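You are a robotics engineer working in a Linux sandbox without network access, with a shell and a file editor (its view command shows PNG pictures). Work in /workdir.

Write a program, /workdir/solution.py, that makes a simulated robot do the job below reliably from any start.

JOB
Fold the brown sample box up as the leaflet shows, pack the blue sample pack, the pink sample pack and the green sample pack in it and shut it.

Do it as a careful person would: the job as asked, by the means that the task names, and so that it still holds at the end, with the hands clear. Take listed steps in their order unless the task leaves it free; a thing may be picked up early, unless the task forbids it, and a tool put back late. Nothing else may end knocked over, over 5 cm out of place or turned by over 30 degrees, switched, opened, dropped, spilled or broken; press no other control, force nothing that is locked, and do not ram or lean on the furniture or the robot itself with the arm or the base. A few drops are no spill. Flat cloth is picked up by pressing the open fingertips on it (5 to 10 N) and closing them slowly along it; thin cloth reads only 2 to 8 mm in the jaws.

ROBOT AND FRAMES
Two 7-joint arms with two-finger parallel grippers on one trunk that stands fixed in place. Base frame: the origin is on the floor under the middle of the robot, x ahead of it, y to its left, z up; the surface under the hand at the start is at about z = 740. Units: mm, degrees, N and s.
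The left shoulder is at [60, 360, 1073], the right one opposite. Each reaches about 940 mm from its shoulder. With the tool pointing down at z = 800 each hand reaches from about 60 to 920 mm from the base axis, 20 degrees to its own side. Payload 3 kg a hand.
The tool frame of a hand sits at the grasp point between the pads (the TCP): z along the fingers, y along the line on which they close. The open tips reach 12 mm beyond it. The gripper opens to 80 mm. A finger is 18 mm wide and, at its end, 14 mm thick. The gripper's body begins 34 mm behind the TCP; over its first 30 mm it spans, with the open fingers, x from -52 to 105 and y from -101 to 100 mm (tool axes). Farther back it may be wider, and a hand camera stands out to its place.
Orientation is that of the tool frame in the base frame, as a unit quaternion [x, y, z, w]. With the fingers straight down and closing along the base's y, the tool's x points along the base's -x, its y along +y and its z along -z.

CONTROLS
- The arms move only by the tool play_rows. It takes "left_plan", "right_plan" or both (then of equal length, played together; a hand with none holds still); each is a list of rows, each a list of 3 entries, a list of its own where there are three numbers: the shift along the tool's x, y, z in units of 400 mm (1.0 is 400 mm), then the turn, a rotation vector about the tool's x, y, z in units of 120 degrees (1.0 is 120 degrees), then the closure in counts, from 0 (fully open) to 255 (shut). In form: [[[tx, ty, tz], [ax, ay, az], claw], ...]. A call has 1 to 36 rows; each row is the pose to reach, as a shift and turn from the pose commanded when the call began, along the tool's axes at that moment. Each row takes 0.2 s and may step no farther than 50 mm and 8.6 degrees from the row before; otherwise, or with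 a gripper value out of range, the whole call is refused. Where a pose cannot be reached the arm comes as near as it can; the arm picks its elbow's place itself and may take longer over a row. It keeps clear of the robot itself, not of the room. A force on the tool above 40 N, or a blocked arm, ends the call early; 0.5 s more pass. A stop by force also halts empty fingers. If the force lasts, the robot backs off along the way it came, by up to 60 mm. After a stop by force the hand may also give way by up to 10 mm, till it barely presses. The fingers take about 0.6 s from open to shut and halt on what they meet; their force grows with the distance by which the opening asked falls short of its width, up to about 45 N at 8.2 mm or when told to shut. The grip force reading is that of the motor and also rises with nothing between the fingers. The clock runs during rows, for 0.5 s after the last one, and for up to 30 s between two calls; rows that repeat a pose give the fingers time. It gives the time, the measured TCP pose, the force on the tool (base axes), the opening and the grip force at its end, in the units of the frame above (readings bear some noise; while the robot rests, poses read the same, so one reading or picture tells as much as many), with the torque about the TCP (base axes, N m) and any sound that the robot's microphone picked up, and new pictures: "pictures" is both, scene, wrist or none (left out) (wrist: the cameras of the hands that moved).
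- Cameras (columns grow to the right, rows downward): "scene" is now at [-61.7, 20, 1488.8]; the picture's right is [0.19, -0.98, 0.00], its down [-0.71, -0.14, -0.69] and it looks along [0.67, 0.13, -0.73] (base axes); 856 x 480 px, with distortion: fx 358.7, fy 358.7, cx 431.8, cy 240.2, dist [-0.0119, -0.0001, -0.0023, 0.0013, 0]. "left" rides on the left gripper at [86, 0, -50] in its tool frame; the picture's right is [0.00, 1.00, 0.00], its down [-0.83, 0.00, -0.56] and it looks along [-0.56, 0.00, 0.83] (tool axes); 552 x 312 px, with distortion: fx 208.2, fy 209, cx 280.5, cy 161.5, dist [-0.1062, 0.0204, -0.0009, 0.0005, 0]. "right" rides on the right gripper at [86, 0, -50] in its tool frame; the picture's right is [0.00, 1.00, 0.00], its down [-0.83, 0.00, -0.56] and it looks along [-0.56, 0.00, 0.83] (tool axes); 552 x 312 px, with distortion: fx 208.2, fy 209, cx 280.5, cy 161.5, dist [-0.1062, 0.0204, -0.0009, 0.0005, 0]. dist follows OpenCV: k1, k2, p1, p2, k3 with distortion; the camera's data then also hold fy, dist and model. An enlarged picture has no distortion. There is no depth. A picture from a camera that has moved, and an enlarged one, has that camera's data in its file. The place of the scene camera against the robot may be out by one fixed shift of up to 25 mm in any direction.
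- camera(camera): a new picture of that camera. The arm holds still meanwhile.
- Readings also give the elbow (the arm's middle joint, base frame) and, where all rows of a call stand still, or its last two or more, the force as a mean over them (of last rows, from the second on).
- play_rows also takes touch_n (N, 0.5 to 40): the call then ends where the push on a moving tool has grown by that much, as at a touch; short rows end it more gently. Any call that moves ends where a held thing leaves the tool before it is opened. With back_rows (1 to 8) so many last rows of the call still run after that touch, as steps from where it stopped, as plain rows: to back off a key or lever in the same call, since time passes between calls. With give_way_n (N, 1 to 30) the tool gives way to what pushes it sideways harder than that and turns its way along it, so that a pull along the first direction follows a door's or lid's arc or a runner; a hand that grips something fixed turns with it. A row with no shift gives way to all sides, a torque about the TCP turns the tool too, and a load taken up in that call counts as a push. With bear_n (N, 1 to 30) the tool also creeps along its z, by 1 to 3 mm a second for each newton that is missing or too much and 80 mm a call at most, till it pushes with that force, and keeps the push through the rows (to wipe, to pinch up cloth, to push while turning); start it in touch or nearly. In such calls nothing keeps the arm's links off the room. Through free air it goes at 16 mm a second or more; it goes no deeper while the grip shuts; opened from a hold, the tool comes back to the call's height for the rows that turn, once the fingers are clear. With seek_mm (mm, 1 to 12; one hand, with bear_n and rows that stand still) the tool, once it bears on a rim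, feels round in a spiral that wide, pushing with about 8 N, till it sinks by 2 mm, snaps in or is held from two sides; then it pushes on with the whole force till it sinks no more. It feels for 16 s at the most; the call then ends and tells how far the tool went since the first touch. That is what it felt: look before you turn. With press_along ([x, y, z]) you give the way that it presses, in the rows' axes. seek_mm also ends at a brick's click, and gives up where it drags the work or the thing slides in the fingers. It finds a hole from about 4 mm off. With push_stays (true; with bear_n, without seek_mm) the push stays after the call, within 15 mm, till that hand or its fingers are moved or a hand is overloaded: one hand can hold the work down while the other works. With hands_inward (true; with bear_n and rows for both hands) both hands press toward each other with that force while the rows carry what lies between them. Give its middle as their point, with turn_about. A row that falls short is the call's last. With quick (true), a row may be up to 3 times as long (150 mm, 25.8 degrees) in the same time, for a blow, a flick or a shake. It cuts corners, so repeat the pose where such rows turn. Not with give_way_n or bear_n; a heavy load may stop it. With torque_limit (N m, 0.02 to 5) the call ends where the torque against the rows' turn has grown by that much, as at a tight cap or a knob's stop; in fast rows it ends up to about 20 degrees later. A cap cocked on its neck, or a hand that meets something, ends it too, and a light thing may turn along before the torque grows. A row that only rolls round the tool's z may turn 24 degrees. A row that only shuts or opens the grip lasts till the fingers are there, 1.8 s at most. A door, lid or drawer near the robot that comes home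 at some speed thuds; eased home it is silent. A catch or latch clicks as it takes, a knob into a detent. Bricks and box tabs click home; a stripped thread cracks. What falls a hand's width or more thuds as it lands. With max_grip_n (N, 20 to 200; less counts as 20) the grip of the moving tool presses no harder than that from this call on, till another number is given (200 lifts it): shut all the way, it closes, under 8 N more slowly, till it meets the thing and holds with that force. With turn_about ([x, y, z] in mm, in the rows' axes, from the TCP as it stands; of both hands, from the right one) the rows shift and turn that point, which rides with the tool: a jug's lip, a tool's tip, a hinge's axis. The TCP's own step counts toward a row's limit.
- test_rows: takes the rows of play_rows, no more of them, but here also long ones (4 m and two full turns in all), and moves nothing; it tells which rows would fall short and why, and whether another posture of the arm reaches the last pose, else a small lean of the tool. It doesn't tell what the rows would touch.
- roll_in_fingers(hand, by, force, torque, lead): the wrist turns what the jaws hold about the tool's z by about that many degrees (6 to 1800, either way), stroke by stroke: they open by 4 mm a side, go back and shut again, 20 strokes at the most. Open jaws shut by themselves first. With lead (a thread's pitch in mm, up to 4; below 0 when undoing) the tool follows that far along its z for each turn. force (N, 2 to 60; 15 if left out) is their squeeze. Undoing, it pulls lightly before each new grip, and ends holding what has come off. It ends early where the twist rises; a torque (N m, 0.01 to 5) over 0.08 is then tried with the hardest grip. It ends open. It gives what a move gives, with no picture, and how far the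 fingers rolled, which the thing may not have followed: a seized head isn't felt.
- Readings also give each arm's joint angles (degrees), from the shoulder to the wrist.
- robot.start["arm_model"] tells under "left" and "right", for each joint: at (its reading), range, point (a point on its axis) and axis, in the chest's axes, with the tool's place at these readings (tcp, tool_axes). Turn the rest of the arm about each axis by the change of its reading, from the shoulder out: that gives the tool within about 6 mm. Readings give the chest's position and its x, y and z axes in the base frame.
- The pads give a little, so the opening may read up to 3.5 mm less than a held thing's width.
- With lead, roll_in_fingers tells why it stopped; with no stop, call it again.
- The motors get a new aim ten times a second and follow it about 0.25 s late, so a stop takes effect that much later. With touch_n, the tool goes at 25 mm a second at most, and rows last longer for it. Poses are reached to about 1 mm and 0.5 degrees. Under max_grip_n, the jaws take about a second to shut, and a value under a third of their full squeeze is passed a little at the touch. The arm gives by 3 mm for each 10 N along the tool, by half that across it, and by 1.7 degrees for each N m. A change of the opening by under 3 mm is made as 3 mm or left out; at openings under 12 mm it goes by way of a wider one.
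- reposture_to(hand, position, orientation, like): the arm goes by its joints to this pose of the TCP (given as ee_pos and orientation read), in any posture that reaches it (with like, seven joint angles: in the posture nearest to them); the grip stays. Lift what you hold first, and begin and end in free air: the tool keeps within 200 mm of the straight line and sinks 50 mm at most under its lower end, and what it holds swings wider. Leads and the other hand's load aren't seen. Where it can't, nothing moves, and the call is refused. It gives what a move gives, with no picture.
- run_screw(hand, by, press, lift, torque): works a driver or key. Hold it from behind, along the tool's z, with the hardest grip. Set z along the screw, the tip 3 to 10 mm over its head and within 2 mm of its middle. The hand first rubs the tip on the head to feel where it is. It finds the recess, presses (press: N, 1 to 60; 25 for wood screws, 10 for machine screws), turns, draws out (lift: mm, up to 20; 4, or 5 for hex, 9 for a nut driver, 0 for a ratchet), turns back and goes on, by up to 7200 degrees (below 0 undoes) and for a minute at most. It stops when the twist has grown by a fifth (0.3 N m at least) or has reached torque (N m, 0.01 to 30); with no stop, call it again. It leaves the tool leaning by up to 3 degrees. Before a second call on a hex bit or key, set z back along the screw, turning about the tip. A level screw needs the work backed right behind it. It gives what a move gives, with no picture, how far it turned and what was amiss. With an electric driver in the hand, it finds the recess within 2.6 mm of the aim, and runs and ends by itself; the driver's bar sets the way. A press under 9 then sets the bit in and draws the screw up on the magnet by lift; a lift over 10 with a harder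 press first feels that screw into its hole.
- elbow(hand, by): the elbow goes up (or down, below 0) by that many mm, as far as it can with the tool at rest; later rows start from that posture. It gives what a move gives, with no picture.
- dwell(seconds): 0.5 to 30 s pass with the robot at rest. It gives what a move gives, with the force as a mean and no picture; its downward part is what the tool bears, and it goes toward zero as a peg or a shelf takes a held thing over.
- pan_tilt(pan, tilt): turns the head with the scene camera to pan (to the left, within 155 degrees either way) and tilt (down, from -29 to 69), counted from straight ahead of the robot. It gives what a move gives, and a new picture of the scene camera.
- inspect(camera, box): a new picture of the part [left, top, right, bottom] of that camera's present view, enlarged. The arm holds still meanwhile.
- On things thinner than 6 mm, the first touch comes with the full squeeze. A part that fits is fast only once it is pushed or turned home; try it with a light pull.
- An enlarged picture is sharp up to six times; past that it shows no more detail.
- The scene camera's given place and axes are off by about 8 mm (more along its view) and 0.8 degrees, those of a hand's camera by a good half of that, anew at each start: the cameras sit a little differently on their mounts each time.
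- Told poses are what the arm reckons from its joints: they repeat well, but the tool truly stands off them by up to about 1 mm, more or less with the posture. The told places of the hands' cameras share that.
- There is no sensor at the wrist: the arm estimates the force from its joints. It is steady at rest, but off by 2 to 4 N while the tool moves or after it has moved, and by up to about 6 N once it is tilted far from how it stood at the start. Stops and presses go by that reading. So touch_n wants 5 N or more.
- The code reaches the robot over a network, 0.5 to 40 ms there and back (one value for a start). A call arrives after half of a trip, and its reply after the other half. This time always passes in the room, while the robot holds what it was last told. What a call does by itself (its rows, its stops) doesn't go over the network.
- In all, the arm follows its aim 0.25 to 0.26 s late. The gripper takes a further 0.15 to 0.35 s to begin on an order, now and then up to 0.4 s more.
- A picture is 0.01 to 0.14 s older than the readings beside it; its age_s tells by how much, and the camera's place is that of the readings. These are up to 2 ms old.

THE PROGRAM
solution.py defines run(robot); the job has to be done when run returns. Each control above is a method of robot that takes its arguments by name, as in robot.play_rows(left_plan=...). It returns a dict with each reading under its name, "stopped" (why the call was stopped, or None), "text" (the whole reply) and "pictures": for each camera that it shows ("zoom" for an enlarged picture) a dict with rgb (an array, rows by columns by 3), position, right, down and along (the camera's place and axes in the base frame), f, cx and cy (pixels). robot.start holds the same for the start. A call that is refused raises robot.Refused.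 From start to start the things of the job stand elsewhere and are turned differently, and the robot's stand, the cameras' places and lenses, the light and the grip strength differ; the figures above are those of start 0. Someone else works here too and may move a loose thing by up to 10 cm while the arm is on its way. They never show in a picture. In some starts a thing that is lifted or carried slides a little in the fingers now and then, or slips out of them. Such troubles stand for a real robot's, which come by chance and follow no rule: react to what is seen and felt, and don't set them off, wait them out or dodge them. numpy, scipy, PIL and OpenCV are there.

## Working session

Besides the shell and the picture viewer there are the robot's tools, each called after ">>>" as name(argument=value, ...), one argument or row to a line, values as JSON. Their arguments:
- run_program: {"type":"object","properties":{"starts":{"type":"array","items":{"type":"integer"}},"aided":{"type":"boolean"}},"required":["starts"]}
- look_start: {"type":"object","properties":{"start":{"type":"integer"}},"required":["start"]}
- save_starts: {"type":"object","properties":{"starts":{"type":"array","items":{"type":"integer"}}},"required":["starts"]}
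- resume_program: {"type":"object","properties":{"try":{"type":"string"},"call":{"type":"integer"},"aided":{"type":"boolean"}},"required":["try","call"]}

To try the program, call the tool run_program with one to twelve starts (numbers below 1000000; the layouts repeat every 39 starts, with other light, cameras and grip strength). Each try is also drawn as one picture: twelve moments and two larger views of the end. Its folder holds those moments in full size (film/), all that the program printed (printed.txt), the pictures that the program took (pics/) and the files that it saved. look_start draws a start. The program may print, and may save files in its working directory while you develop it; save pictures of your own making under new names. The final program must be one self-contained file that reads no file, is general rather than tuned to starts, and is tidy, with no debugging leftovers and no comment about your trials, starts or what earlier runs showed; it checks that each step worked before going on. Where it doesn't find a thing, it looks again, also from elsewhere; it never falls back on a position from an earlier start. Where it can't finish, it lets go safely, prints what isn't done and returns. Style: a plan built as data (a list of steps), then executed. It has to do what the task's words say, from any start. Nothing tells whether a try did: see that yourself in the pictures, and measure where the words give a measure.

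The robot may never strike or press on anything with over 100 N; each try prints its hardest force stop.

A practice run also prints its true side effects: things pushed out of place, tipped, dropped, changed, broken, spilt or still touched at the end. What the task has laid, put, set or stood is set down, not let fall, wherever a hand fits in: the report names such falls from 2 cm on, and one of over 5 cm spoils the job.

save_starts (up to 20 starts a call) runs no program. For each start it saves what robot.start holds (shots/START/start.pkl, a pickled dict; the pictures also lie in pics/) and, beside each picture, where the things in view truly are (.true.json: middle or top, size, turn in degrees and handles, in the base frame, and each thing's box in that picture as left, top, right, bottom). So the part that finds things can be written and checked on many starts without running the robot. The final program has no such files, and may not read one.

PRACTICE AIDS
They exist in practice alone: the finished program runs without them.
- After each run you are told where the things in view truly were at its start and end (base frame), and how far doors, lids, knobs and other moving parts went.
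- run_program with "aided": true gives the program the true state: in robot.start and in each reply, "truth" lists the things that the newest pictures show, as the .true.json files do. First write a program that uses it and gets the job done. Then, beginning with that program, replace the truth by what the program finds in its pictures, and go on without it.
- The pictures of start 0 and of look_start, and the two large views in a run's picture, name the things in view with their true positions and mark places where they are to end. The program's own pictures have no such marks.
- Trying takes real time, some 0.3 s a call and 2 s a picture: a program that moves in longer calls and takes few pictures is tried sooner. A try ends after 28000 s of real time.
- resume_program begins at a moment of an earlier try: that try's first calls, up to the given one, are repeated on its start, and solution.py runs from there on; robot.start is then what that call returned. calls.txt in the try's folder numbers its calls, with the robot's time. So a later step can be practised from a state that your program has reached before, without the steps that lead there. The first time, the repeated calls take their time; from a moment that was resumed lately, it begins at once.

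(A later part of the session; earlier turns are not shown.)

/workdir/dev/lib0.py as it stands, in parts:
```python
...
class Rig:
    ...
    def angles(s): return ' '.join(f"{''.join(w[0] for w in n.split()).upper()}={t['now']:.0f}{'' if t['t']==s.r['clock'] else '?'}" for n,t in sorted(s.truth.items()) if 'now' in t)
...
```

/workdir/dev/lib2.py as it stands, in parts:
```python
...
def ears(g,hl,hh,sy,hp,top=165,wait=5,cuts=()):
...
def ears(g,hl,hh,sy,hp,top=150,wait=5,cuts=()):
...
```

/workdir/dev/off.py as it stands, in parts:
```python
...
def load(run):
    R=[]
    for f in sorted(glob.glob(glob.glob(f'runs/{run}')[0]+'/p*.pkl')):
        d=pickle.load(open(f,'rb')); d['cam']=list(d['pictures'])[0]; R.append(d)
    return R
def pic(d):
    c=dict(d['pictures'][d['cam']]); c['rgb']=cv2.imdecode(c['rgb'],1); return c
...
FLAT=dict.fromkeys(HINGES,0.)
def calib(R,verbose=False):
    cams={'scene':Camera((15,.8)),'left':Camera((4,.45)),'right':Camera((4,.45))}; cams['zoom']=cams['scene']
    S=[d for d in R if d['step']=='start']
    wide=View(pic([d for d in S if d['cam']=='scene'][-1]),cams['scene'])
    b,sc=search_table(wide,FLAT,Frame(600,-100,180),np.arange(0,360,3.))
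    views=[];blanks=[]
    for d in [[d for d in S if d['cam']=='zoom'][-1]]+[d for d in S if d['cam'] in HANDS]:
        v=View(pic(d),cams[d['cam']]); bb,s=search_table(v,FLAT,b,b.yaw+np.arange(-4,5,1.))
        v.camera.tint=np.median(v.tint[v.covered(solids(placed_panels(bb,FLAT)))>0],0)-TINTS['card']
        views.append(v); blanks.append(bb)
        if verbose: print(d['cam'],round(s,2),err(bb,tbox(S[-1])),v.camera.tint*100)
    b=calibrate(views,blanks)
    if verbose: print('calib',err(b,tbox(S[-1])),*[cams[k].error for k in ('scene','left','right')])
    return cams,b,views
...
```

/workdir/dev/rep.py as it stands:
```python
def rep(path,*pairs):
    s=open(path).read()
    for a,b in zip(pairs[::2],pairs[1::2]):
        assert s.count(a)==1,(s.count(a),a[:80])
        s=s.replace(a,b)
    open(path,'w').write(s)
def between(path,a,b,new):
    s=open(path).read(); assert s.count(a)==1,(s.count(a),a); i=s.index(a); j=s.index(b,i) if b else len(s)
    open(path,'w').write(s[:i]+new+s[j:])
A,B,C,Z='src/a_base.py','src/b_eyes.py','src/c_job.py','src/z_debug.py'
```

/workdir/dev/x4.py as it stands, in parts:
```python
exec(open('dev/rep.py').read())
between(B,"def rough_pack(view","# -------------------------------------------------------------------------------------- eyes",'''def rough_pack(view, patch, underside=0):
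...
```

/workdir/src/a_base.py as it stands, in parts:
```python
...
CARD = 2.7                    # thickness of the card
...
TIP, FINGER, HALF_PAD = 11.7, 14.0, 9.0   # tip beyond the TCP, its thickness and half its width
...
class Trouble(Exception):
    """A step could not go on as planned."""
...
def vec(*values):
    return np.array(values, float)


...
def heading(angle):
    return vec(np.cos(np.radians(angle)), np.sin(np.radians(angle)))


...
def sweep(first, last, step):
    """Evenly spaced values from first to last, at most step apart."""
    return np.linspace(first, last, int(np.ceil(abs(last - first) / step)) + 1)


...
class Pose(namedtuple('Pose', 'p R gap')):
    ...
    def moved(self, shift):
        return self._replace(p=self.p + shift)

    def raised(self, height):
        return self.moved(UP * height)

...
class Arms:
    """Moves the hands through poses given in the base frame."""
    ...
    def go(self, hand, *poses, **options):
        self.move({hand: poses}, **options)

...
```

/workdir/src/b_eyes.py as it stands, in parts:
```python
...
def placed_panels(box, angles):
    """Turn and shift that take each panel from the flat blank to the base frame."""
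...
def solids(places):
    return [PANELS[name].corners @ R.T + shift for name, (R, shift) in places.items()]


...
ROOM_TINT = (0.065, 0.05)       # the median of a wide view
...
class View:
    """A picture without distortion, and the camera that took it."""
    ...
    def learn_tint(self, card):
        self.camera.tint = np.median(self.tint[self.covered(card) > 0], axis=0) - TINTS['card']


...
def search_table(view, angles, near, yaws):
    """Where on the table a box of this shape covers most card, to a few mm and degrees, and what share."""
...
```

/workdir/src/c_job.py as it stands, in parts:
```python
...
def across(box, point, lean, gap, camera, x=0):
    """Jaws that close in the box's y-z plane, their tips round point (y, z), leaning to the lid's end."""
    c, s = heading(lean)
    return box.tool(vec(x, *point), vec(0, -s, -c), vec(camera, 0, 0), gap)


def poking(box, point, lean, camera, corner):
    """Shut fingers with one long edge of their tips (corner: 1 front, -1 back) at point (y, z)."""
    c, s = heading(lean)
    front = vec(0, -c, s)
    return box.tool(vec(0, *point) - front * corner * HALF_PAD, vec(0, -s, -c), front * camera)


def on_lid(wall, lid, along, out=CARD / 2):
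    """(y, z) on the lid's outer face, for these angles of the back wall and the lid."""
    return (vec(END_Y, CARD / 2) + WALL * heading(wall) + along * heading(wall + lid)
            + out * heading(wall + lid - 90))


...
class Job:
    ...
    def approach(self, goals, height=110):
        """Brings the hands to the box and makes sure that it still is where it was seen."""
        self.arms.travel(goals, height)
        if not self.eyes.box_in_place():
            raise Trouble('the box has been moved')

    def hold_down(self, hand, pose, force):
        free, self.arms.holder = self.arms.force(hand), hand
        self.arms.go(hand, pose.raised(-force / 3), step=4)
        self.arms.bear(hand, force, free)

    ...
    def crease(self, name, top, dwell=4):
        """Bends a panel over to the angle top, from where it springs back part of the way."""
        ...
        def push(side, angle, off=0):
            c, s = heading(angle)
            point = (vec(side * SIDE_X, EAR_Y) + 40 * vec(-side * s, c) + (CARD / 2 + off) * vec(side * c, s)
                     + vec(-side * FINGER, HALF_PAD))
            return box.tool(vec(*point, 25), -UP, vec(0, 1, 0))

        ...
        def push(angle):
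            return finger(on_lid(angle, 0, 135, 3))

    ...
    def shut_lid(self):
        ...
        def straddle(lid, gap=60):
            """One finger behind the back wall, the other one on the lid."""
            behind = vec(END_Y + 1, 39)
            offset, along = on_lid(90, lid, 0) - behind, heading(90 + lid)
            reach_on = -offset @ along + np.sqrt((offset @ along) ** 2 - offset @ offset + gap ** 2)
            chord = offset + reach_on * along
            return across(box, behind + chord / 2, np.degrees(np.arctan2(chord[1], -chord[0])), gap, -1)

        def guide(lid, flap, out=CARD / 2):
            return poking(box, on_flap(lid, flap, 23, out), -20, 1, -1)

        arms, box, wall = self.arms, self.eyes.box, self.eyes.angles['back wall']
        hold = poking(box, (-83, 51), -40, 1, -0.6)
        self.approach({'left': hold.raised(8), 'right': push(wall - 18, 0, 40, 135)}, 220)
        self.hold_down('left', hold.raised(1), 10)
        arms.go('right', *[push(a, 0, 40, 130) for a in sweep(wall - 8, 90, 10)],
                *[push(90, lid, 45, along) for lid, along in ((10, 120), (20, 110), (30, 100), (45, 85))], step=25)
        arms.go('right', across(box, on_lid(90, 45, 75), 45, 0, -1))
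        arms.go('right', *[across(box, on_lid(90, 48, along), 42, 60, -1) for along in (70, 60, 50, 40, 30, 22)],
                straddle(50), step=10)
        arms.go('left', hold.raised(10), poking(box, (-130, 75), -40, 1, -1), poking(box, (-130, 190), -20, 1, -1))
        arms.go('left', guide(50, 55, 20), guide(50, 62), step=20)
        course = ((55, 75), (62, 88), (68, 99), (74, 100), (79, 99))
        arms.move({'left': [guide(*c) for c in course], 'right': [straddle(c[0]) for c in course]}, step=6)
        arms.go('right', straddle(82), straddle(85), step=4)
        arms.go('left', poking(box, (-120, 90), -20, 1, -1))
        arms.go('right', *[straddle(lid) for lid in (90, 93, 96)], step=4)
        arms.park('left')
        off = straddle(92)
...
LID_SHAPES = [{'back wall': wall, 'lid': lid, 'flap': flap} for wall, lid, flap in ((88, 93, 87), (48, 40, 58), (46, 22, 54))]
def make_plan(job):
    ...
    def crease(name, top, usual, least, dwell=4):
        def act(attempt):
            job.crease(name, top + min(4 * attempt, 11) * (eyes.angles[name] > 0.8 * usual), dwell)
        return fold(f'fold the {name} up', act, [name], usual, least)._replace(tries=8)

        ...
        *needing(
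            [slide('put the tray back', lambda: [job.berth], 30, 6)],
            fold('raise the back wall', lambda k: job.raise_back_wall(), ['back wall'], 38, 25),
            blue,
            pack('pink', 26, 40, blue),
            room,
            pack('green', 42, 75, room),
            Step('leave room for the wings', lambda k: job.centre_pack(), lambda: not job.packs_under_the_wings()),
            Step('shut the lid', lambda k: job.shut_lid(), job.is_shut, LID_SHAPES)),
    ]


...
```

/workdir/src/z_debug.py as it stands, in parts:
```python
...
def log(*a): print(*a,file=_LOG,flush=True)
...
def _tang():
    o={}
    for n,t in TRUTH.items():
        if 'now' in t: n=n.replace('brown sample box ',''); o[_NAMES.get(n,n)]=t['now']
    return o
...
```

View /workdir/runs/081_start115/film.png

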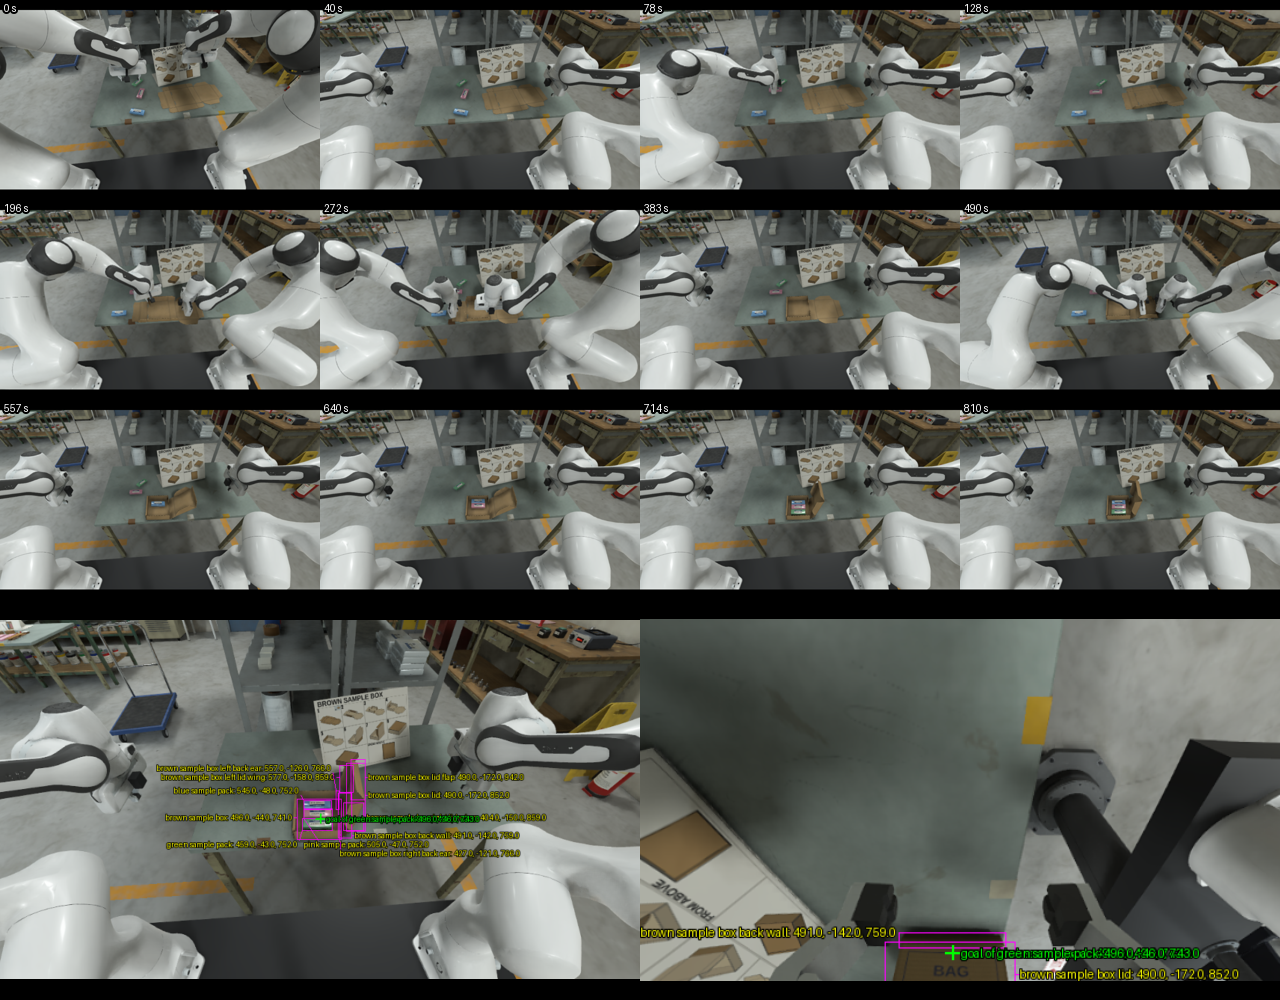

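```bash
cd /workdir && cat mr; cat >> src/z_debug.py <<'E'
SPLIT=[]
_mv=Arms.move
def _dmv(s,paths,step=45.0,**o):
    if SPLIT and SPLIT[0]<=_N[0]<=SPLIT[1] and len(list(paths.values())[0])>1:
        for ps in zip(*paths.values()): _mv(s,{h:[p] for h,p in zip(paths,ps)},step,**o)
    else: _mv(s,paths,step,**o)
Arms.move=_dmv
E
./mr 081_start115 367 'shut the lid' "SPLIT=[9,20]
_sl=Job.shut_lid
_C=[0]
def _x(s):
    _C[0]+=1
    if _C[0]>1: raise SystemExit
    _sl(s)
Job.shut_lid=_x" && sed -n 364,376p runs/081_start115/calls.txt | cut -c1-150
```

```text
#!/usr/bin/env python3
# ./mr 070_start57 386 'shut the lid' [settings] : builds solution.py for a resume at that call (real vision)
import sys,subprocess
exec(open('/workdir/dev/off.py').read())
run,n,step=sys.argv[1],int(sys.argv[2]),sys.argv[3]
R=load(run); cams,b,_=calib(R); d=[d for d in R if d['n']<=n][-1]; h=[l for l in open(f'runs/{run}/log.txt') if l.startswith('edge')][0].split(); b=tbox(d)
S=dict(cams={k:(c.error.round(3).tolist(),c.tint.round(4).tolist()) for k,c in cams.items()},edge=float(h[1]),left=float(h[3]),station=(float(h[5]),float(h[6])),box=(b.x,b.y,b.yaw),angles=tang(d),packs={c:(tpack(d,c).x,tpack(d,c).y,tpack(d,c).yaw) for c in COLOURS})
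subprocess.run(['./mk','b_eyes',f"VERBOSE=('',); RESUME={S!r}; FROM=[{step!r}]\n"+(sys.argv[4] if len(sys.argv)>4 else '')]); print('state of call',d['n'])
state of call 367
364 683.8 s play_rows
365 684.6 s reposture_to
366 684.6 s camera
367 685.0 s inspect
368 689.0 s play_rows
369 689.0 s inspect
370 690.2 s play_rows
371 691.3 s play_rows
372 695.7 s play_rows
373 698.6 s play_rows
374 701.3 s play_rows
375 702.6 s play_rows
376 703.9 s play_rows
```

```bash
cd /workdir && python3 - <<'E'
exec(open('dev/rep.py').read())
rep('dev/off.py',"    b,sc=search_table(wide","    wide.camera.tint=np.median(wide.tint,axis=(0,1))-ROOM_TINT\n    b,sc=search_table(wide",
"v=View(pic(d),cams[d['cam']]); bb,s=","v=View(pic(d),cams[d['cam']]); v.learn_tint(solids(placed_panels(b,FLAT))); bb,s=")
E
./mr 081_start115 367 'shut the lid' "SPLIT=[9,20]
_sl=Job.shut_lid
_C=[0]
def _x(s):
    _C[0]+=1
    if _C[0]<2: _sl(s)
Job.shut_lid=_x"
```

```text
state of call 367
```

>>> resume_program(
  try="081_start115",
  call=367,
  aided=true,
)

```text
start 115: the program ran to its end; ended at 734 s after 35 calls; force stops 0; side effects: pink sample pack was let fall 5 cm into its place; picture: runs/082_start115/film.png
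truly, at the start (base frame, mm): brown sample box middle [585.0, -271.0, 741.0], turned -174.0 degrees; blue sample pack middle [468.0, 84.0, 749.0], turned 72.0 degrees; brown sample box inside top [586.0, -273.0, 743.0], turned -174.0 degrees; pink sample pack middle [653.0, 58.0, 749.0], turned -16.0 degrees; green sample pack middle [793.0, 86.0, 749.0], turned -42.0 degrees; brown sample box back wall middle [597.0, -376.0, 741.0], turned to -0.0 degrees (shut 90.0, open 0.0); brown sample box right side middle [471.0, -284.0, 741.0], turned to 0.0 degrees (shut 90.0, open 0.0); brown sample box right back ear middle [482.0, -389.0, 741.0], turned to 0.0 degrees (shut 90.0, open 0.0); brown sample box left side middle [700.0, -259.0, 741.0], turned to 0.0 degrees (shut 90.0, open 0.0); brown sample box left back ear middle [712.0, -363.0, 741.0], turned to 0.0 degrees (shut 90.0, open 0.0); brown sample box front wall middle [574.0, -166.0, 741.0], turned to -0.0 degrees (shut 90.0, open 0.0); brown sample box lid middle [608.0, -476.0, 741.0], turned to 0.0 degrees (shut 90.0, open 0.0); brown sample box inner wall middle [568.0, -112.0, 741.0], turned to 0.0 degrees (shut 90.0, open 0.0); brown sample box right lid wing middle [504.0, -491.0, 741.0], turned to 0.0 degrees (shut 90.0, open 0.0); brown sample box right front ear middle [459.0, -177.0, 741.0], turned to -0.0 degrees (shut 90.0, open 0.0); brown sample box wall top middle [571.0, -139.0, 741.0], turned to -0.0 degrees (shut 90.0, open 0.0)
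truly, at the end (base frame, mm): brown sample box middle [495.0, -36.0, 741.0], turned 177.0 degrees; blue sample pack middle [521.0, -39.0, 752.0], turned 89.0 degrees; brown sample box inside top [495.0, -38.0, 743.0], turned 177.0 degrees; pink sample pack middle [645.0, 105.0, 749.0], turned -108.0 degrees; green sample pack middle [457.0, -35.0, 752.0], turned -94.0 degrees; brown sample box back wall middle [490.0, -118.0, 766.0], turned to 87.6 degrees (shut 90.0, open 0.0); brown sample box left back ear middle [554.0, -118.0, 766.0], turned to 89.7 degrees (shut 90.0, open 0.0); brown sample box right back ear middle [425.0, -110.0, 766.0], turned to 89.6 degrees (shut 90.0, open 0.0)
truly, parts that move: brown sample box back wall turns from 90 (shut) to 0 (open) degrees: -0 at the start, -0.8 to 90.5 on the way, 87.6 at the end; brown sample box right side turns from 90 (shut) to 0 (open) degrees: 0 at the start, 0 to 137 on the way, 89.6 at the end; brown sample box right back ear turns from 90 (shut) to 0 (open) degrees: 0 at the start, -5.2 to 160.4 on the way, 89.6 at the end; brown sample box left side turns from 90 (shut) to 0 (open) degrees: 0 at the start, 0 to 138.1 on the way, 89.6 at the end; brown sample box left back ear turns from 90 (shut) to 0 (open) degrees: 0 at the start, -7.4 to 171 on the way, 89.7 at the end; brown sample box front wall turns from 90 (shut) to 0 (open) degrees: -0 at the start, -0.9 to 90.6 on the way, 89.4 at the end; brown sample box lid turns from 90 (shut) to 0 (open) degrees: 0 at the start, -0.8 to 94.9 on the way, 94.9 at the end; brown sample box inner wall turns from 90 (shut) to 0 (open) degrees: 0 at the start, -0.3 to 110.9 on the way, 94.5 at the end
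```

```bash
cd /workdir && cat > dev/short.sh <<'E'
#!/bin/bash
# verbose log of the newest run without the constant angles
d=${1:-$(ls -d runs/* | tail -1)}; sed -E 's/ (NS|FS|NFE|FFE)(88|89|90)//g; s/ FW(89|90) WT8. IW9.//' $d/log.txt | cut -c1-${2:-170}
E
chmod +x dev/short.sh; dev/short.sh | head -32
```

```text
edge 394 left 404 station 479 -40 box(493,-40,177) NBE85 FBE90 NW91 FW92 F54 BW37  b(-27,2,12,-88) p(-144,-153,9,75) g(37,1,12,-90) err(5.4,1.0,-0.8) NS+89 FS+89 NFE+90 F
4 t688 shut the lid 
      5 L[0.1 -94.1 64.2] f[-0.4 -0.1 1.3] w0.0 g22 R[0.1 269.3 64.7] f[0.6 1.4 1.5] w0.0 g23 box(493,-40,177) NBE85 FBE90 NW91 FW92 F54 BW37
      7 L[-0.5 -94.8 54.6] f[-0.7 -0.2 3.6] w0.0 g22 box(494,-40,177) NBE85 FBE90 NW91 FW92 F54 BW37
      8 L[-0.5 -94.8 54.4] f[0.4 -0.5 9.7] w0.0 g23 box(493,-40,177) NBE85 FBE90 NW91 FW92 F54 BW37
      9 L[-0.5 -94.8 54.3] f[1.0 -0.8 12.9] w0.0 g23 box(494,-40,177) NBE85 FBE90 NW91 FW92 F54 BW37
      10 L[-0.5 -94.8 54.3] f[0.4 -1.0 10.5] w0.0 g22 box(494,-40,177) NBE85 FBE90 NW91 FW92 F54 BW37
      11 R[0.7 252.2 91.4] f[0.3 2.1 1.4] w0.0 g23 box(494,-40,177) NBE85 FBE90 NW91 FW92 F54 BW37
      12 R[0.2 237.3 113.5] f[0.2 2.2 0.3] w0.0 g23 box(494,-40,177) NBE85 FBE90 NW91 FW92 F54 BW37
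      13 R[0.4 219.3 133.4] f[0.8 1.8 0.8] w0.0 g22 box(494,-40,177) NBE85 FBE90 NW91 FW92 F54 BW37
      14 R[0.3 198.3 150.3] f[0.6 1.9 0.5] w0.0 g23 box(494,-40,177) NBE85 FBE90 NW91 FW92 F54 BW37
      15 R[0.5 174.7 164.5] f[0.2 1.9 0.1] w0.0 g23 box(494,-40,177) NBE85 FBE90 NW91 FW92 F54 BW37 L3
      16 R[0.0 150.7 174.2] f[0.1 2.8 0.0] w0.0 g23 box(494,-40,177) NBE85 FBE90 NW91 FW92 F54 BW37 L4
      17 R[-0.1 124.3 181.2] f[0.1 2.7 -0.1] w0.0 g23 box(494,-40,177) NBE85 FBE90 NW91 FW92 F54 BW37 L5
      18 R[0.2 97.9 183.1] f[-0.1 3.1 1.4] w0.0 g22 box(494,-40,177) NBE85 FBE90 NW91 FW92 F54 BW37 L6
      19 R[0.2 76.7 170.6] f[0.5 2.2 0.7] w0.0 g23 box(494,-40,177) NBE85 FBE90 NW91 FW92 F54 BW37 L10
      20 R[-0.2 60.7 155.6] f[-0.5 3.3 0.5] w0.0 g23 box(494,-40,177) NBE85 FBE90 NW91 FW92 F54 BW90 L20
      21 R[-0.1 48.6 139.3] f[-0.3 3.3 1.7] w0.0 g23 box(494,-40,177) NBE85 FBE90 NW91 FW92 F54 BW90 L30
      22 R[0.3 25.5 125.6] f[0.9 5.1 1.0] w0.0 g23 box(494,-40,177) NBE85 FBE90 NW91 FW92 F54 BW90 L45
      23 R[-0.0 38.4 112.4] f[0.8 1.8 3.1] w0.0 g22 box(494,-40,177) NBE85 FBE90 NW91 FW92 F53 BW90 L45
      24 R[-0.3 72.8 69.7] f[0.9 2.7 3.2] w60.8 g1 box(494,-40,177) NBE90 FBE90 NW91 FW92 F53 BW90 L49
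      25 L[0.6 -142.2 197.1] f[1.2 0.8 0.6] w0.0 g23 box(494,-35,177) NBE90 FBE90 NW91 FW92 F53 BW90 L46
      26 L[-0.3 -70.3 148.4] f[-0.9 -2.3 1.2] w0.0 g22 box(494,-34,177) NBE90 FBE90 NW91 FW92 F78 BW90 L47
      27 L[0.1 -84.6 63.9] f[0.7 -3.9 2.2] w0.0 g22 R[0.1 59.5 62.4] f[1.8 3.0 3.6] w60.1 g0 box(494,-35,177) NBE90 FBE90 NW91 FW92 F105 BW90 L77
      28 R[-0.0 57.9 60.0] f[0.2 5.8 2.9] w60.6 g1 box(495,-37,176) NBE89 FBE89 NW91 FW92 F90 BW87 L87
      29 L[0.4 -132.3 97.4] f[-0.3 -0.2 0.4] w0.0 g23 box(494,-36,176) NBE89 FBE89 NW91 FW92 F90 BW87 L87
      30 R[0.2 53.9 57.1] f[2.8 0.9 7.3] w60.3 g0 box(495,-36,176) NBE92 FBE92 NW91 FW91 F86 BW89 L94
      31 L[63.5 -536.1 189.7] f[0.4 0.8 1.7] w0.0 g23 box(495,-36,176) NBE91 FBE91 NW91 FW91 F86 BW89 L94
      32 R[0.0 67.7 135.1] f[-0.1 -0.5 1.0] w60.3 g0 box(495,-36,177) NBE90 FBE90 NW91 FW91 F85 BW88 L95
      33 R[-1.4 462.4 190.1] f[0.1 -0.8 1.5] w60.3 g0 box(495,-36,177) NBE90 FBE90 NW91 FW91 F85 BW88 L95
    ok box(495,-36,177) NBE90 FBE90 NW91 FW91 F85 BW88 L95  b(-26,2,12,-88) p(-142,-149,9,75) g(38,1,12,89) err(4.5,1.8,-1.1) NBE-4 F-7
end 35
```

```bash
cd /workdir && dev/short.sh runs/081_start115 150 | sed -n '/^382 t714/,$p' | grep -v 'L\[6[23]\|L\[6[0-9]\.' | head -42; python3 - <<'E'
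import pickle
d=pickle.load(open('/workdir/runs/081_start115/p0367.pkl','rb')); print(d['truth']['leaflet']); print(d['truth']['brown sample box'])
E
```

```text
382 t714 shut the lid #2 <- box(494,-42,177) NBE86 FBE89 NW91 FW92 F53 BW46 L28 err(4.6,1.8,-0.5) F+5 L-6
      383 L[0.5 -93.9 64.6] f[-1.0 0.1 0.4] w0.0 g23 R[0.0 251.9 100.6] f[-0.0 2.4 0.7] w0.0 g17 box(494,-42,177) NBE86 FBE89 NW91 FW92 F53 BW46 L28
      385 L[-0.8 -95.1 54.3] f[0.8 -1.4 2.1] w0.0 g22 box(494,-42,177) NBE86 FBE89 NW91 FW92 F53 BW46 L28
      386 L[-0.9 -95.1 53.9] f[1.6 -1.4 8.7] w0.0 g23 box(494,-42,177) NBE86 FBE89 NW91 FW92 F53 BW46 L28
      387 L[-0.9 -95.1 53.9] f[1.6 -1.5 8.6] w0.0 g22 box(494,-42,177) NBE86 FBE89 NW91 FW92 F53 BW46 L28
      388 L[-0.9 -95.1 53.8] f[0.1 -1.3 10.6] w0.0 g23 box(494,-42,177) NBE86 FBE89 NW91 FW92 F53 BW46 L28
      389 R[0.1 24.8 125.4] f[0.5 2.7 1.1] w0.0 g17 box(494,-42,177) NBE86 FBE89 NW91 FW92 F53 BW86 L51
      390 R[0.2 38.2 112.4] f[0.8 1.3 2.3] w0.0 g17 box(494,-42,177) NBE86 FBE89 NW91 FW92 F53 BW88 L50
   ! 391 stopped in row 9 (right hand): the force on the tool passed its limit  : 2, the hardest at 45 N
      391 R[-0.1 75.4 83.8] f[0.5 2.9 2.2] w60.3 g0 box(495,-42,177) NBE89 FBE89 NW91 FW91 F53 BW82 L52
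   TROUBLE stopped in row 9 (right hand): the force on the tool passed its limit at 42 N (the readings are from after the stop); the commanded pose is
      392 R[-0.3 116.7 125.7] f[0.3 1.6 0.4] w60.1 g0 box(495,-42,177) NBE89 FBE89 NW91 FW91 F53 BW66 L39
      393 L[-0.2 -134.5 98.8] f[0.7 0.2 0.3] w0.0 g23 box(495,-42,177) NBE89 FBE89 NW91 FW91 F53 BW66 L39
      394 R[0.9 459.5 189.4] f[-0.3 -0.3 2.0] w60.1 g0 box(495,-42,177) NBE86 FBE89 NW91 FW91 F53 BW47 L39
399 t746 shut the lid #3 <- box(495,-42,177) NBE86 FBE89 NW91 FW91 F53 BW47 L30 err(4.0,0.6,-0.4) F+7 BW+6 L-8
      400 L[-0.2 -94.3 64.0] f[0.8 -0.1 0.1] w0.0 g22 R[0.3 247.5 107.4] f[-0.1 0.7 1.9] w0.0 g20 box(495,-42,177) NBE86 FBE89 NW91 FW91 F53 BW47 L30
      402 L[-0.4 -94.0 55.0] f[-0.3 -0.9 4.3] w0.0 g23 box(495,-43,177) NBE86 FBE89 NW91 FW91 F53 BW47 L30
      403 L[-0.5 -94.1 54.6] f[1.1 -1.4 9.1] w0.0 g23 box(495,-43,177) NBE86 FBE89 NW91 FW91 F53 BW47 L30
      404 R[-0.0 24.2 125.7] f[0.2 1.2 1.8] w0.0 g20 box(495,-43,177) NBE86 FBE89 NW91 FW91 F53 BW85 L53
      405 R[0.4 38.6 112.2] f[0.4 2.4 1.3] w0.0 g20 box(495,-43,177) NBE86 FBE89 NW91 FW91 F53 BW85 L53
   ! 406 stopped in row 9 (right hand): the force on the tool passed its limit  : 3, the hardest at 45 N
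      406 R[-1.0 75.8 84.1] f[0.2 2.6 1.2] w59.6 g0 box(495,-44,177) NBE89 FBE89 NW91 FW91 F53 BW82 L54
   TROUBLE stopped in row 9 (right hand): the force on the tool passed its limit at 45 N (the readings are from after the stop); the commanded pose is
      407 R[0.2 117.1 126.8] f[0.5 0.7 0.3] w59.5 g0 box(495,-44,177) NBE89 FBE89 NW91 FW91 F53 BW66 L40
      408 L[-0.9 -132.9 99.3] f[0.1 0.1 0.7] w0.0 g23 box(495,-44,177) NBE89 FBE89 NW91 FW91 F53 BW66 L40
      409 R[1.3 459.0 188.0] f[0.2 -0.6 1.4] w59.5 g0 box(495,-44,177) NBE86 FBE89 NW91 FW91 F53 BW47 L40
414 t777 shut the lid #4 <- box(495,-44,177) NBE86 FBE89 NW91 FW91 F53 BW47 L32 err(4.8,0.4,-0.5) F+5 BW+8 L-10
      415 L[-0.1 -94.3 64.5] f[-0.7 -0.3 0.9] w0.0 g23 R[0.0 242.8 113.7] f[-0.7 1.0 1.4] w0.0 g22 box(495,-44,177) NBE86 FBE89 NW91 FW91 F53 BW47 L32
      417 L[-0.1 -94.6 55.4] f[-0.6 0.1 5.5] w0.0 g22 box(495,-44,177) NBE86 FBE89 NW91 FW91 F53 BW47 L32
      418 L[-0.1 -94.6 55.3] f[0.1 -0.5 10.0] w0.0 g23 box(495,-44,177) NBE86 FBE89 NW91 FW91 F53 BW47 L32
      419 R[0.2 24.3 125.7] f[0.5 2.8 0.3] w0.0 g23 box(495,-44,177) NBE86 FBE89 NW91 FW91 F53 BW85 L53
      420 R[0.6 38.3 111.9] f[0.9 1.5 1.4] w0.0 g23 box(495,-44,177) NBE86 FBE89 NW91 FW91 F53 BW85 L54
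   ! 421 stopped in row 9 (right hand): the force on the tool passed its limit  : 4, the hardest at 45 N
      421 R[-0.1 74.1 84.4] f[-0.4 2.1 4.1] w59.6 g0 box(496,-44,177) NBE89 FBE89 NW90 FW91 F53 BW83 L50
   TROUBLE stopped in row 9 (right hand): the force on the tool passed its limit at 40 N (the readings are from after the stop); the commanded pose is
      422 R[0.9 117.8 123.9] f[0.5 2.7 0.8] w60.3 g0 box(496,-44,177) NBE89 FBE89 NW90 FW91 F53 BW64 L40
      423 L[-0.3 -133.5 100.5] f[-1.1 0.1 1.0] w0.0 g22 box(496,-44,177) NBE89 FBE89 NW90 FW91 F53 BW64 L40
      424 R[3.0 457.5 186.5] f[-0.0 0.1 0.2] w60.3 g0 box(496,-44,177) NBE86 FBE89 NW90 FW91 F53 BW47 L40
    FAILED box(496,-44,177) NBE86 FBE89 NW90 FW91 F53 BW47 L32  b(-49,1,12,-90) p(-9,3,12,-90) g(37,1,12,-90) err(5.2,0.0,0.2) BW-5 L+6
end 429
{'name': 'leaflet', 'centre': [866.0, -274.0, 873.0], 'size': [420.0, 193.0, 265.0], 'yaw': -76.0, 'tilt': 0, 'foot_top_z': [740.0, 1005.0], 'n': 234}
{'name': 'brown sample box', 'centre': [493.0, -40.0, 741.0], 'size': [183.0, 163.0, 3.0], 'yaw': 177.0, 'tilt': 0, 'foot_top_z': [740.0, 743.0], 'n': 367}
```

```bash
cd /workdir && dev/short.sh runs/081_start522 190 | grep -B3 -A6 'TROUBLE' | head -20; python3 - <<'E'
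exec(open('dev/rep.py').read())
rep(C,"""        def guide(lid, flap, out=CARD / 2):""","""        def spread(along, lean, gap):
            \"\"\"The leading finger keeps the lid bent over while the other one passes above the crease.\"\"\"
            return across(box, on_lid(90, 48, along) + (FINGER + gap / 2) * heading(-lean), lean, gap, -1)

        def guide(lid, flap, out=CARD / 2):""",
"""        arms.go('right', *[across(box, on_lid(90, 48, along), 42, 60, -1) for along in (70, 60, 50, 40, 30, 22)],
                straddle(50), step=10)
""","""        course = ((89, 36, 30), (89, 28, 60), (80, 28, 76), (66, 28, 76), (66, 38, 76), (66, 45, 70))
        arms.go('right', *[spread(*c) for c in course], straddle(50), step=10)
""")
E
cat >> src/z_debug.py <<'E'
ABORT=[]
_mv2=Arms.move
def _dmv2(s,paths,step=45.0,**o):
    _mv2(s,paths,step,**o)
    if ABORT and 'shut' in _STEP[0] and _tang().get('lid',0)>ABORT[0]: ABORT.pop(0); raise Trouble('aborted')
Arms.move=_dmv2
E
grep -h 'shut the lid' runs/081_start540/log.txt; ./mr 081_start540 298 'shut the lid' "ABORT=[70,80]"
```

```text
298 t582 shut the lid 
state of call 298
```

>>> resume_program(
  try="081_start540",
  call=298,
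  aided=true,
)

```text
start 540: the program ran to its end; ended at 706 s after 69 calls; force stops 2, the hardest at 47 N; side effects: none; picture: runs/083_start540/film.png
truly, at the start (base frame, mm): brown sample box middle [549.0, -33.0, 741.0], turned 145.0 degrees; blue sample pack middle [435.0, 219.0, 749.0], turned 145.0 degrees; brown sample box inside top [548.0, -34.0, 743.0], turned 145.0 degrees; pink sample pack middle [607.0, 288.0, 749.0], turned -156.0 degrees; green sample pack middle [726.0, 190.0, 749.0], turned -84.0 degrees; brown sample box back wall middle [488.0, -120.0, 741.0], turned to -0.0 degrees (shut 90.0, open 0.0); brown sample box right side middle [454.0, 33.0, 741.0], turned to 0.0 degrees (shut 90.0, open 0.0); brown sample box right back ear middle [394.0, -53.0, 741.0], turned to 0.0 degrees (shut 90.0, open 0.0); brown sample box front wall middle [609.0, 54.0, 741.0], turned to -0.0 degrees (shut 90.0, open 0.0); brown sample box right front ear middle [515.0, 121.0, 741.0], turned to -0.0 degrees (shut 90.0, open 0.0); brown sample box lid middle [431.0, -202.0, 741.0], turned to 0.0 degrees (shut 90.0, open 0.0); brown sample box left side middle [644.0, -99.0, 741.0], turned to 0.0 degrees (shut 90.0, open 0.0); brown sample box right lid wing middle [343.0, -144.0, 741.0], turned to 0.0 degrees (shut 90.0, open 0.0); brown sample box left back ear middle [583.0, -185.0, 741.0], turned to 0.0 degrees (shut 90.0, open 0.0); brown sample box wall top middle [625.0, 76.0, 741.0], turned to -0.0 degrees (shut 90.0, open 0.0); brown sample box inner wall middle [640.0, 98.0, 741.0], turned to 0.0 degrees (shut 90.0, open 0.0)
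truly, at the end (base frame, mm): brown sample box middle [508.0, -41.0, 741.0], turned 177.0 degrees; blue sample pack middle [559.0, -47.0, 752.0], turned 88.0 degrees; brown sample box inside top [508.0, -42.0, 743.0], turned 177.0 degrees; pink sample pack middle [518.0, -46.0, 752.0], turned -92.0 degrees; green sample pack middle [470.0, -41.0, 752.0], turned -94.0 degrees; brown sample box lid middle [502.0, -151.0, 854.0], turned to 42.7 degrees (shut 90.0, open 0.0); brown sample box lid flap middle [503.0, -132.0, 942.0], turned to 54.0 degrees (shut 90.0, open 0.0); brown sample box right lid wing middle [415.0, -127.0, 857.0], turned to 88.5 degrees (shut 90.0, open 0.0); brown sample box left lid wing middle [590.0, -138.0, 857.0], turned to 88.9 degrees (shut 90.0, open 0.0); brown sample box back wall middle [502.0, -138.0, 760.0], turned to 49.3 degrees (shut 90.0, open 0.0); brown sample box right back ear middle [439.0, -116.0, 765.0], turned to 87.8 degrees (shut 90.0, open 0.0); brown sample box left back ear middle [568.0, -124.0, 765.0], turned to 87.7 degrees (shut 90.0, open 0.0)
truly, parts that move: brown sample box back wall turns from 90 (shut) to 0 (open) degrees: -0 at the start, -0.9 to 90.5 on the way, 49.3 at the end; brown sample box right side turns from 90 (shut) to 0 (open) degrees: 0 at the start, 0 to 137.8 on the way, 90.5 at the end; brown sample box right back ear turns from 90 (shut) to 0 (open) degrees: 0 at the start, -6.7 to 164.7 on the way, 87.8 at the end; brown sample box front wall turns from 90 (shut) to 0 (open) degrees: -0 at the start, -0.6 to 90.5 on the way, 89.4 at the end; brown sample box right front ear turns from 90 (shut) to 0 (open) degrees: -0 at the start, -6.8 to 137.7 on the way, 89.6 at the end; brown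 sample box lid turns from 90 (shut) to 0 (open) degrees: 0 at the start, -0.7 to 83.2 on the way, 42.7 at the end; brown sample box left side turns from 90 (shut) to 0 (open) degrees: 0 at the start, 0 to 138.6 on the way, 90.8 at the end; brown sample box right lid wing turns from 90 (shut) to 0 (open) degrees: 0 at the start, 0 to 154.6 on the way, 88.5 at the end
shut the lid: stopped in row 12 (left hand): the force on the tool passed its limit at 40 N (the readings are from after the stop); the commanded pose is now the measured one
shut the lid: aborted
shut the lid: stopped in row 17 (right hand): the force on the tool passed its limit at 47 N (the readings are from after the stop); the commanded pose is now the measured one
shut the lid: aborted
Not done: shut the lid
```

```bash
cd /workdir && dev/short.sh "" 150 | sed -E 's/ w[0-9.]+ g[0-9]+//g' | grep -v 'L\[-\?[0-9.]* -9[0-9]' | head -70
```

```text
edge 342 left 448 station 499 -40 box(504,-42,177) NBE88 FBE88 NW89 FW92 F54 BW38  b(-51,1,12,-89) p(-10,2,12,-89) g(38,1,12,89) err(1.6,0.1,-0.6) NS+
4 t576 shut the lid 
      9 R[-0.0 24.9 125.7] f[-0.0 2.1 0.5] box(504,-43,177) NBE88 FBE90 NW89 FW92 F54 BW90 L45
      10 R[0.0 38.3 112.7] f[-1.6 1.6 1.6] box(504,-43,177) NBE90 FBE90 NW89 FW92 F53 BW90 L45
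   ! 11 stopped in row 12 (left hand): the force on the tool passed its limit  : 1, the hardest at 40 N
      11 R[0.1 73.7 70.3] f[-0.3 1.8 2.7] box(505,-42,177) NBE90 FBE90 NW89 FW92 F53 BW90 L48
   TROUBLE stopped in row 12 (left hand): the force on the tool passed its limit at 40 N (the readings are from after the stop); the commanded pose is
      12 R[0.6 117.8 110.1] f[0.0 0.9 0.3] box(505,-42,177) NBE88 FBE88 NW89 FW92 F53 BW72 L31
      13 L[-0.5 -134.1 99.9] f[-1.6 2.1 0.6] box(505,-42,177) NBE88 FBE88 NW89 FW92 F53 BW72 L31
      14 R[7.4 459.3 189.0] f[-1.2 -0.1 0.0] box(504,-42,177) NBE88 FBE88 NW89 FW92 F53 BW46 L31
      15 L[69.4 -538.5 189.1] f[-1.0 -0.5 1.8] box(504,-42,177) NBE88 FBE88 NW89 FW92 F53 BW46 L24
19 t605 shut the lid #2 <- box(504,-42,177) NBE88 FBE88 NW89 FW92 F53 BW46 L24 err(1.5,0.9,-0.4) 
      24 R[-0.3 24.4 125.7] f[-0.9 2.9 0.4] box(505,-42,177) NBE88 FBE90 NW89 FW92 F53 BW90 L45
      25 R[0.1 38.3 112.3] f[-0.5 -0.0 1.6] box(505,-42,177) NBE90 FBE90 NW89 FW92 F53 BW90 L45
      26 R[0.1 72.7 69.7] f[0.6 5.7 1.0] box(505,-42,177) NBE90 FBE90 NW89 FW92 F53 BW90 L49
      27 L[0.2 -142.8 197.7] f[-0.2 1.8 0.3] box(505,-39,177) NBE90 FBE90 NW89 FW92 F53 BW90 L47
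      28 L[-0.5 -70.5 148.5] f[0.0 -0.1 3.3] box(505,-38,177) NBE90 FBE90 NW89 FW92 F71 BW90 L48
      29 L[-0.2 -84.5 63.8] f[-0.9 -1.1 2.1] R[-0.1 60.1 61.4] f[0.7 3.9 2.0] box(505,-39,177) NBE89 FBE89 NW89 FW92 F93 BW86 L83
   TROUBLE aborted
      30 R[0.3 81.9 117.0] f[0.7 0.1 -1.1] box(505,-42,177) NBE89 FBE89 NW89 FW92 F61 BW84 L68
      31 L[0.1 -104.2 120.1] f[-0.3 0.7 0.7] box(505,-42,177) NBE88 FBE88 NW89 FW92 F54 BW73 L56
      32 L[67.2 -538.5 190.5] f[-1.5 -0.1 2.9] box(505,-42,177) NBE88 FBE88 NW89 FW92 F54 BW73 L56
      33 R[8.5 460.7 190.6] f[0.9 0.7 0.8] box(505,-42,177) NBE88 FBE88 NW89 FW92 F54 BW49 L40
37 t643 shut the lid #3 <- box(505,-42,177) NBE88 FBE88 NW89 FW92 F54 BW49 L40 err(1.6,0.9,-0.6) 
   ! 42 stopped in row 17 (right hand): the force on the tool passed its limit : 2, the hardest at 47 N
      42 R[-2.5 33.2 137.9] f[1.2 2.0 0.6] box(508,-38,177) NBE88 FBE92 NW86 FW89 F54 BW74 L58
   TROUBLE stopped in row 17 (right hand): the force on the tool passed its limit at 47 N (the readings are from after the stop); the commanded pose i
      43 R[-3.2 33.9 138.0] f[0.1 0.9 0.6] box(508,-39,177) NBE88 FBE92 NW86 FW89 F54 BW73 L58
      44 R[-2.5 77.2 179.8] f[0.0 -0.3 0.2] box(508,-39,177) NBE88 FBE92 NW86 FW89 F54 BW73 L48
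      45 L[-1.1 -137.5 99.8] f[-0.7 2.1 1.0] box(508,-39,177) NBE88 FBE88 NW86 FW89 F54 BW60 L48
      46 R[8.2 461.5 192.4] f[1.4 0.6 -0.1] box(508,-39,177) NBE88 FBE88 NW86 FW89 F54 BW50 L48
      47 L[70.0 -537.8 190.0] f[-0.7 -0.4 2.7] box(508,-39,177) NBE88 FBE88 NW86 FW89 F54 BW50 L40
51 t668 shut the lid #4 <- box(508,-39,177) NBE88 FBE88 NW86 FW89 F54 BW50 L40 err(0.8,0.4,-0.4) 
      56 R[-0.6 24.5 128.4] f[-0.4 1.5 9.5] box(508,-38,177) NBE88 FBE110 NW88 FW88 F54 BW79 L59
      57 R[-0.2 37.7 111.6] f[-1.4 -0.6 1.2] box(508,-38,177) NBE89 FBE110 NW88 FW89 F54 BW80 L60
      58 R[0.1 72.3 69.4] f[-0.6 2.9 1.6] box(508,-38,177) NBE90 FBE90 NW88 FW89 F54 BW89 L52
      59 L[0.3 -142.3 197.8] f[-0.9 2.1 0.8] box(508,-35,177) FS91 NBE89 FBE89 NW88 FW89 F54 BW85 L56
      60 L[0.4 -70.0 148.0] f[-2.6 1.3 1.2] box(509,-34,177) FS91 NBE89 FBE89 NW88 FW89 F59 BW84 L57
      61 L[0.2 -84.5 63.6] f[0.1 -2.2 0.7] R[-0.5 60.1 61.5] f[0.7 4.2 2.5] box(509,-37,177) FS91 NBE89 FBE89 NW88 FW89 F93 BW86 L83
   TROUBLE aborted
      62 R[-0.1 81.8 116.9] f[0.5 1.2 -0.2] box(508,-41,177) FS91 NBE89 FBE89 NW88 FW89 F60 BW83 L66
      63 L[0.4 -104.2 119.4] f[1.1 1.3 1.2] box(508,-41,177) FS91 NBE89 FBE89 NW88 FW89 F54 BW73 L58
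      64 L[70.5 -535.8 190.0] f[-0.3 0.3 0.8] box(508,-41,177) FS91 NBE89 FBE89 NW88 FW89 F54 BW73 L58
      65 R[11.9 463.2 190.0] f[0.2 0.5 0.7] box(508,-41,177) FS91 NBE88 FBE88 NW88 FW89 F54 BW49 L43
    FAILED box(508,-41,177) FS91 NBE88 FBE88 NW88 FW89 F54 BW49 L43  b(-51,3,12,-89) p(-10,4,12,-89) g(38,2,12,89) err(1.2,0.9,-0.8) F+6 L-5
end 69
```

```bash
cd /workdir && python3 - <<'E'
exec(open('dev/rep.py').read())
between(C,"        arms, box, wall = self.arms, self.eyes.box, self.eyes.angles['back wall']\n","        arms.go('right', across(box, on_lid(90, 45, 75), 45, 0, -1))",
"""        arms, box, wall, bent = self.arms, self.eyes.box, self.eyes.angles['back wall'], self.eyes.angles['lid']
        if bent < 30:
            swing = [push(a, 0, 40, 130) for a in sweep(wall - 8, 90, 10)]
            swing += [push(90, lid, 45, 130 - lid) for lid in (10, 20, 30)]
            start = push(wall - 18, 0, 40, 135)
        else:
            # A lid that is bent already is pushed low down, or its wings would catch on the ears.
            swing = [push(a, bent + 6, 46, 32) for a in sweep(wall, 90, 8)]
            start = swing[0].moved(box.R @ vec(0, 35, 0))
        hold = poking(box, (-83, 51), -40, 1, -0.6)
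        self.approach({'left': hold.raised(8), 'right': start}, 220)
        self.hold_down('left', hold.raised(1), 10)
        arms.go('right', *swing, push(90, 45, 45, 85), step=25)
""")
rep(C,"job.is_shut, LID_SHAPES))","job.is_shut, LID_SHAPES, 6))")
E
./mr 081_start540 298 'shut the lid' "ABORT=[70,80,80]"
```

```text
state of call 298
```

>>> resume_program(
  try="081_start540",
  call=298,
  aided=true,
)

```text
start 540: the program ran to its end; ended at 725 s after 78 calls; force stops 0; side effects: none; picture: runs/084_start540/film.png
truly, at the start (base frame, mm): brown sample box middle [549.0, -33.0, 741.0], turned 145.0 degrees; blue sample pack middle [435.0, 219.0, 749.0], turned 145.0 degrees; brown sample box inside top [548.0, -34.0, 743.0], turned 145.0 degrees; pink sample pack middle [607.0, 288.0, 749.0], turned -156.0 degrees; green sample pack middle [726.0, 190.0, 749.0], turned -84.0 degrees; brown sample box back wall middle [488.0, -120.0, 741.0], turned to -0.0 degrees (shut 90.0, open 0.0); brown sample box right side middle [454.0, 33.0, 741.0], turned to 0.0 degrees (shut 90.0, open 0.0); brown sample box right back ear middle [394.0, -53.0, 741.0], turned to 0.0 degrees (shut 90.0, open 0.0); brown sample box front wall middle [609.0, 54.0, 741.0], turned to -0.0 degrees (shut 90.0, open 0.0); brown sample box right front ear middle [515.0, 121.0, 741.0], turned to -0.0 degrees (shut 90.0, open 0.0); brown sample box lid middle [431.0, -202.0, 741.0], turned to 0.0 degrees (shut 90.0, open 0.0); brown sample box left side middle [644.0, -99.0, 741.0], turned to 0.0 degrees (shut 90.0, open 0.0); brown sample box right lid wing middle [343.0, -144.0, 741.0], turned to 0.0 degrees (shut 90.0, open 0.0); brown sample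 box left back ear middle [583.0, -185.0, 741.0], turned to 0.0 degrees (shut 90.0, open 0.0); brown sample box wall top middle [625.0, 76.0, 741.0], turned to -0.0 degrees (shut 90.0, open 0.0); brown sample box inner wall middle [640.0, 98.0, 741.0], turned to 0.0 degrees (shut 90.0, open 0.0)
truly, at the end (base frame, mm): brown sample box middle [505.0, -41.0, 741.0], turned 176.0 degrees; blue sample pack middle [555.0, -49.0, 752.0], turned 87.0 degrees; pink sample pack middle [515.0, -47.0, 752.0], turned -93.0 degrees; green sample pack middle [467.0, -42.0, 752.0], turned -95.0 degrees; brown sample box back wall middle [499.0, -124.0, 766.0], turned to 87.5 degrees (shut 90.0, open 0.0); brown sample box right back ear middle [435.0, -115.0, 766.0], turned to 89.7 degrees (shut 90.0, open 0.0); brown sample box left back ear middle [564.0, -124.0, 766.0], turned to 89.7 degrees (shut 90.0, open 0.0)
truly, parts that move: brown sample box back wall turns from 90 (shut) to 0 (open) degrees: -0 at the start, -0 to 90.5 on the way, 87.5 at the end; brown sample box right side turns from 90 (shut) to 0 (open) degrees: 0 at the start, 0 to 89.6 on the way, 89.6 at the end; brown sample box right back ear turns from 90 (shut) to 0 (open) degrees: 0 at the start, 0 to 91.7 on the way, 89.7 at the end; brown sample box front wall turns from 90 (shut) to 0 (open) degrees: -0 at the start, -0 to 90.4 on the way, 89.4 at the end; brown sample box right front ear turns from 90 (shut) to 0 (open) degrees: -0 at the start, -0 to -0 on the way, -0 at the end; brown sample box lid turns from 90 (shut) to 0 (open) degrees: 0 at the start, 0 to 94.9 on the way, 94.9 at the end; brown sample box left side turns from 90 (shut) to 0 (open) degrees: 0 at the start, 0 to 89.6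 on the way, 89.6 at the end; brown sample box right lid wing turns from 90 (shut) to 0 (open) degrees: 0 at the start, 0 to 89.2 on the way, 88.8 at the end
shut the lid: aborted
shut the lid: aborted
shut the lid: aborted
```

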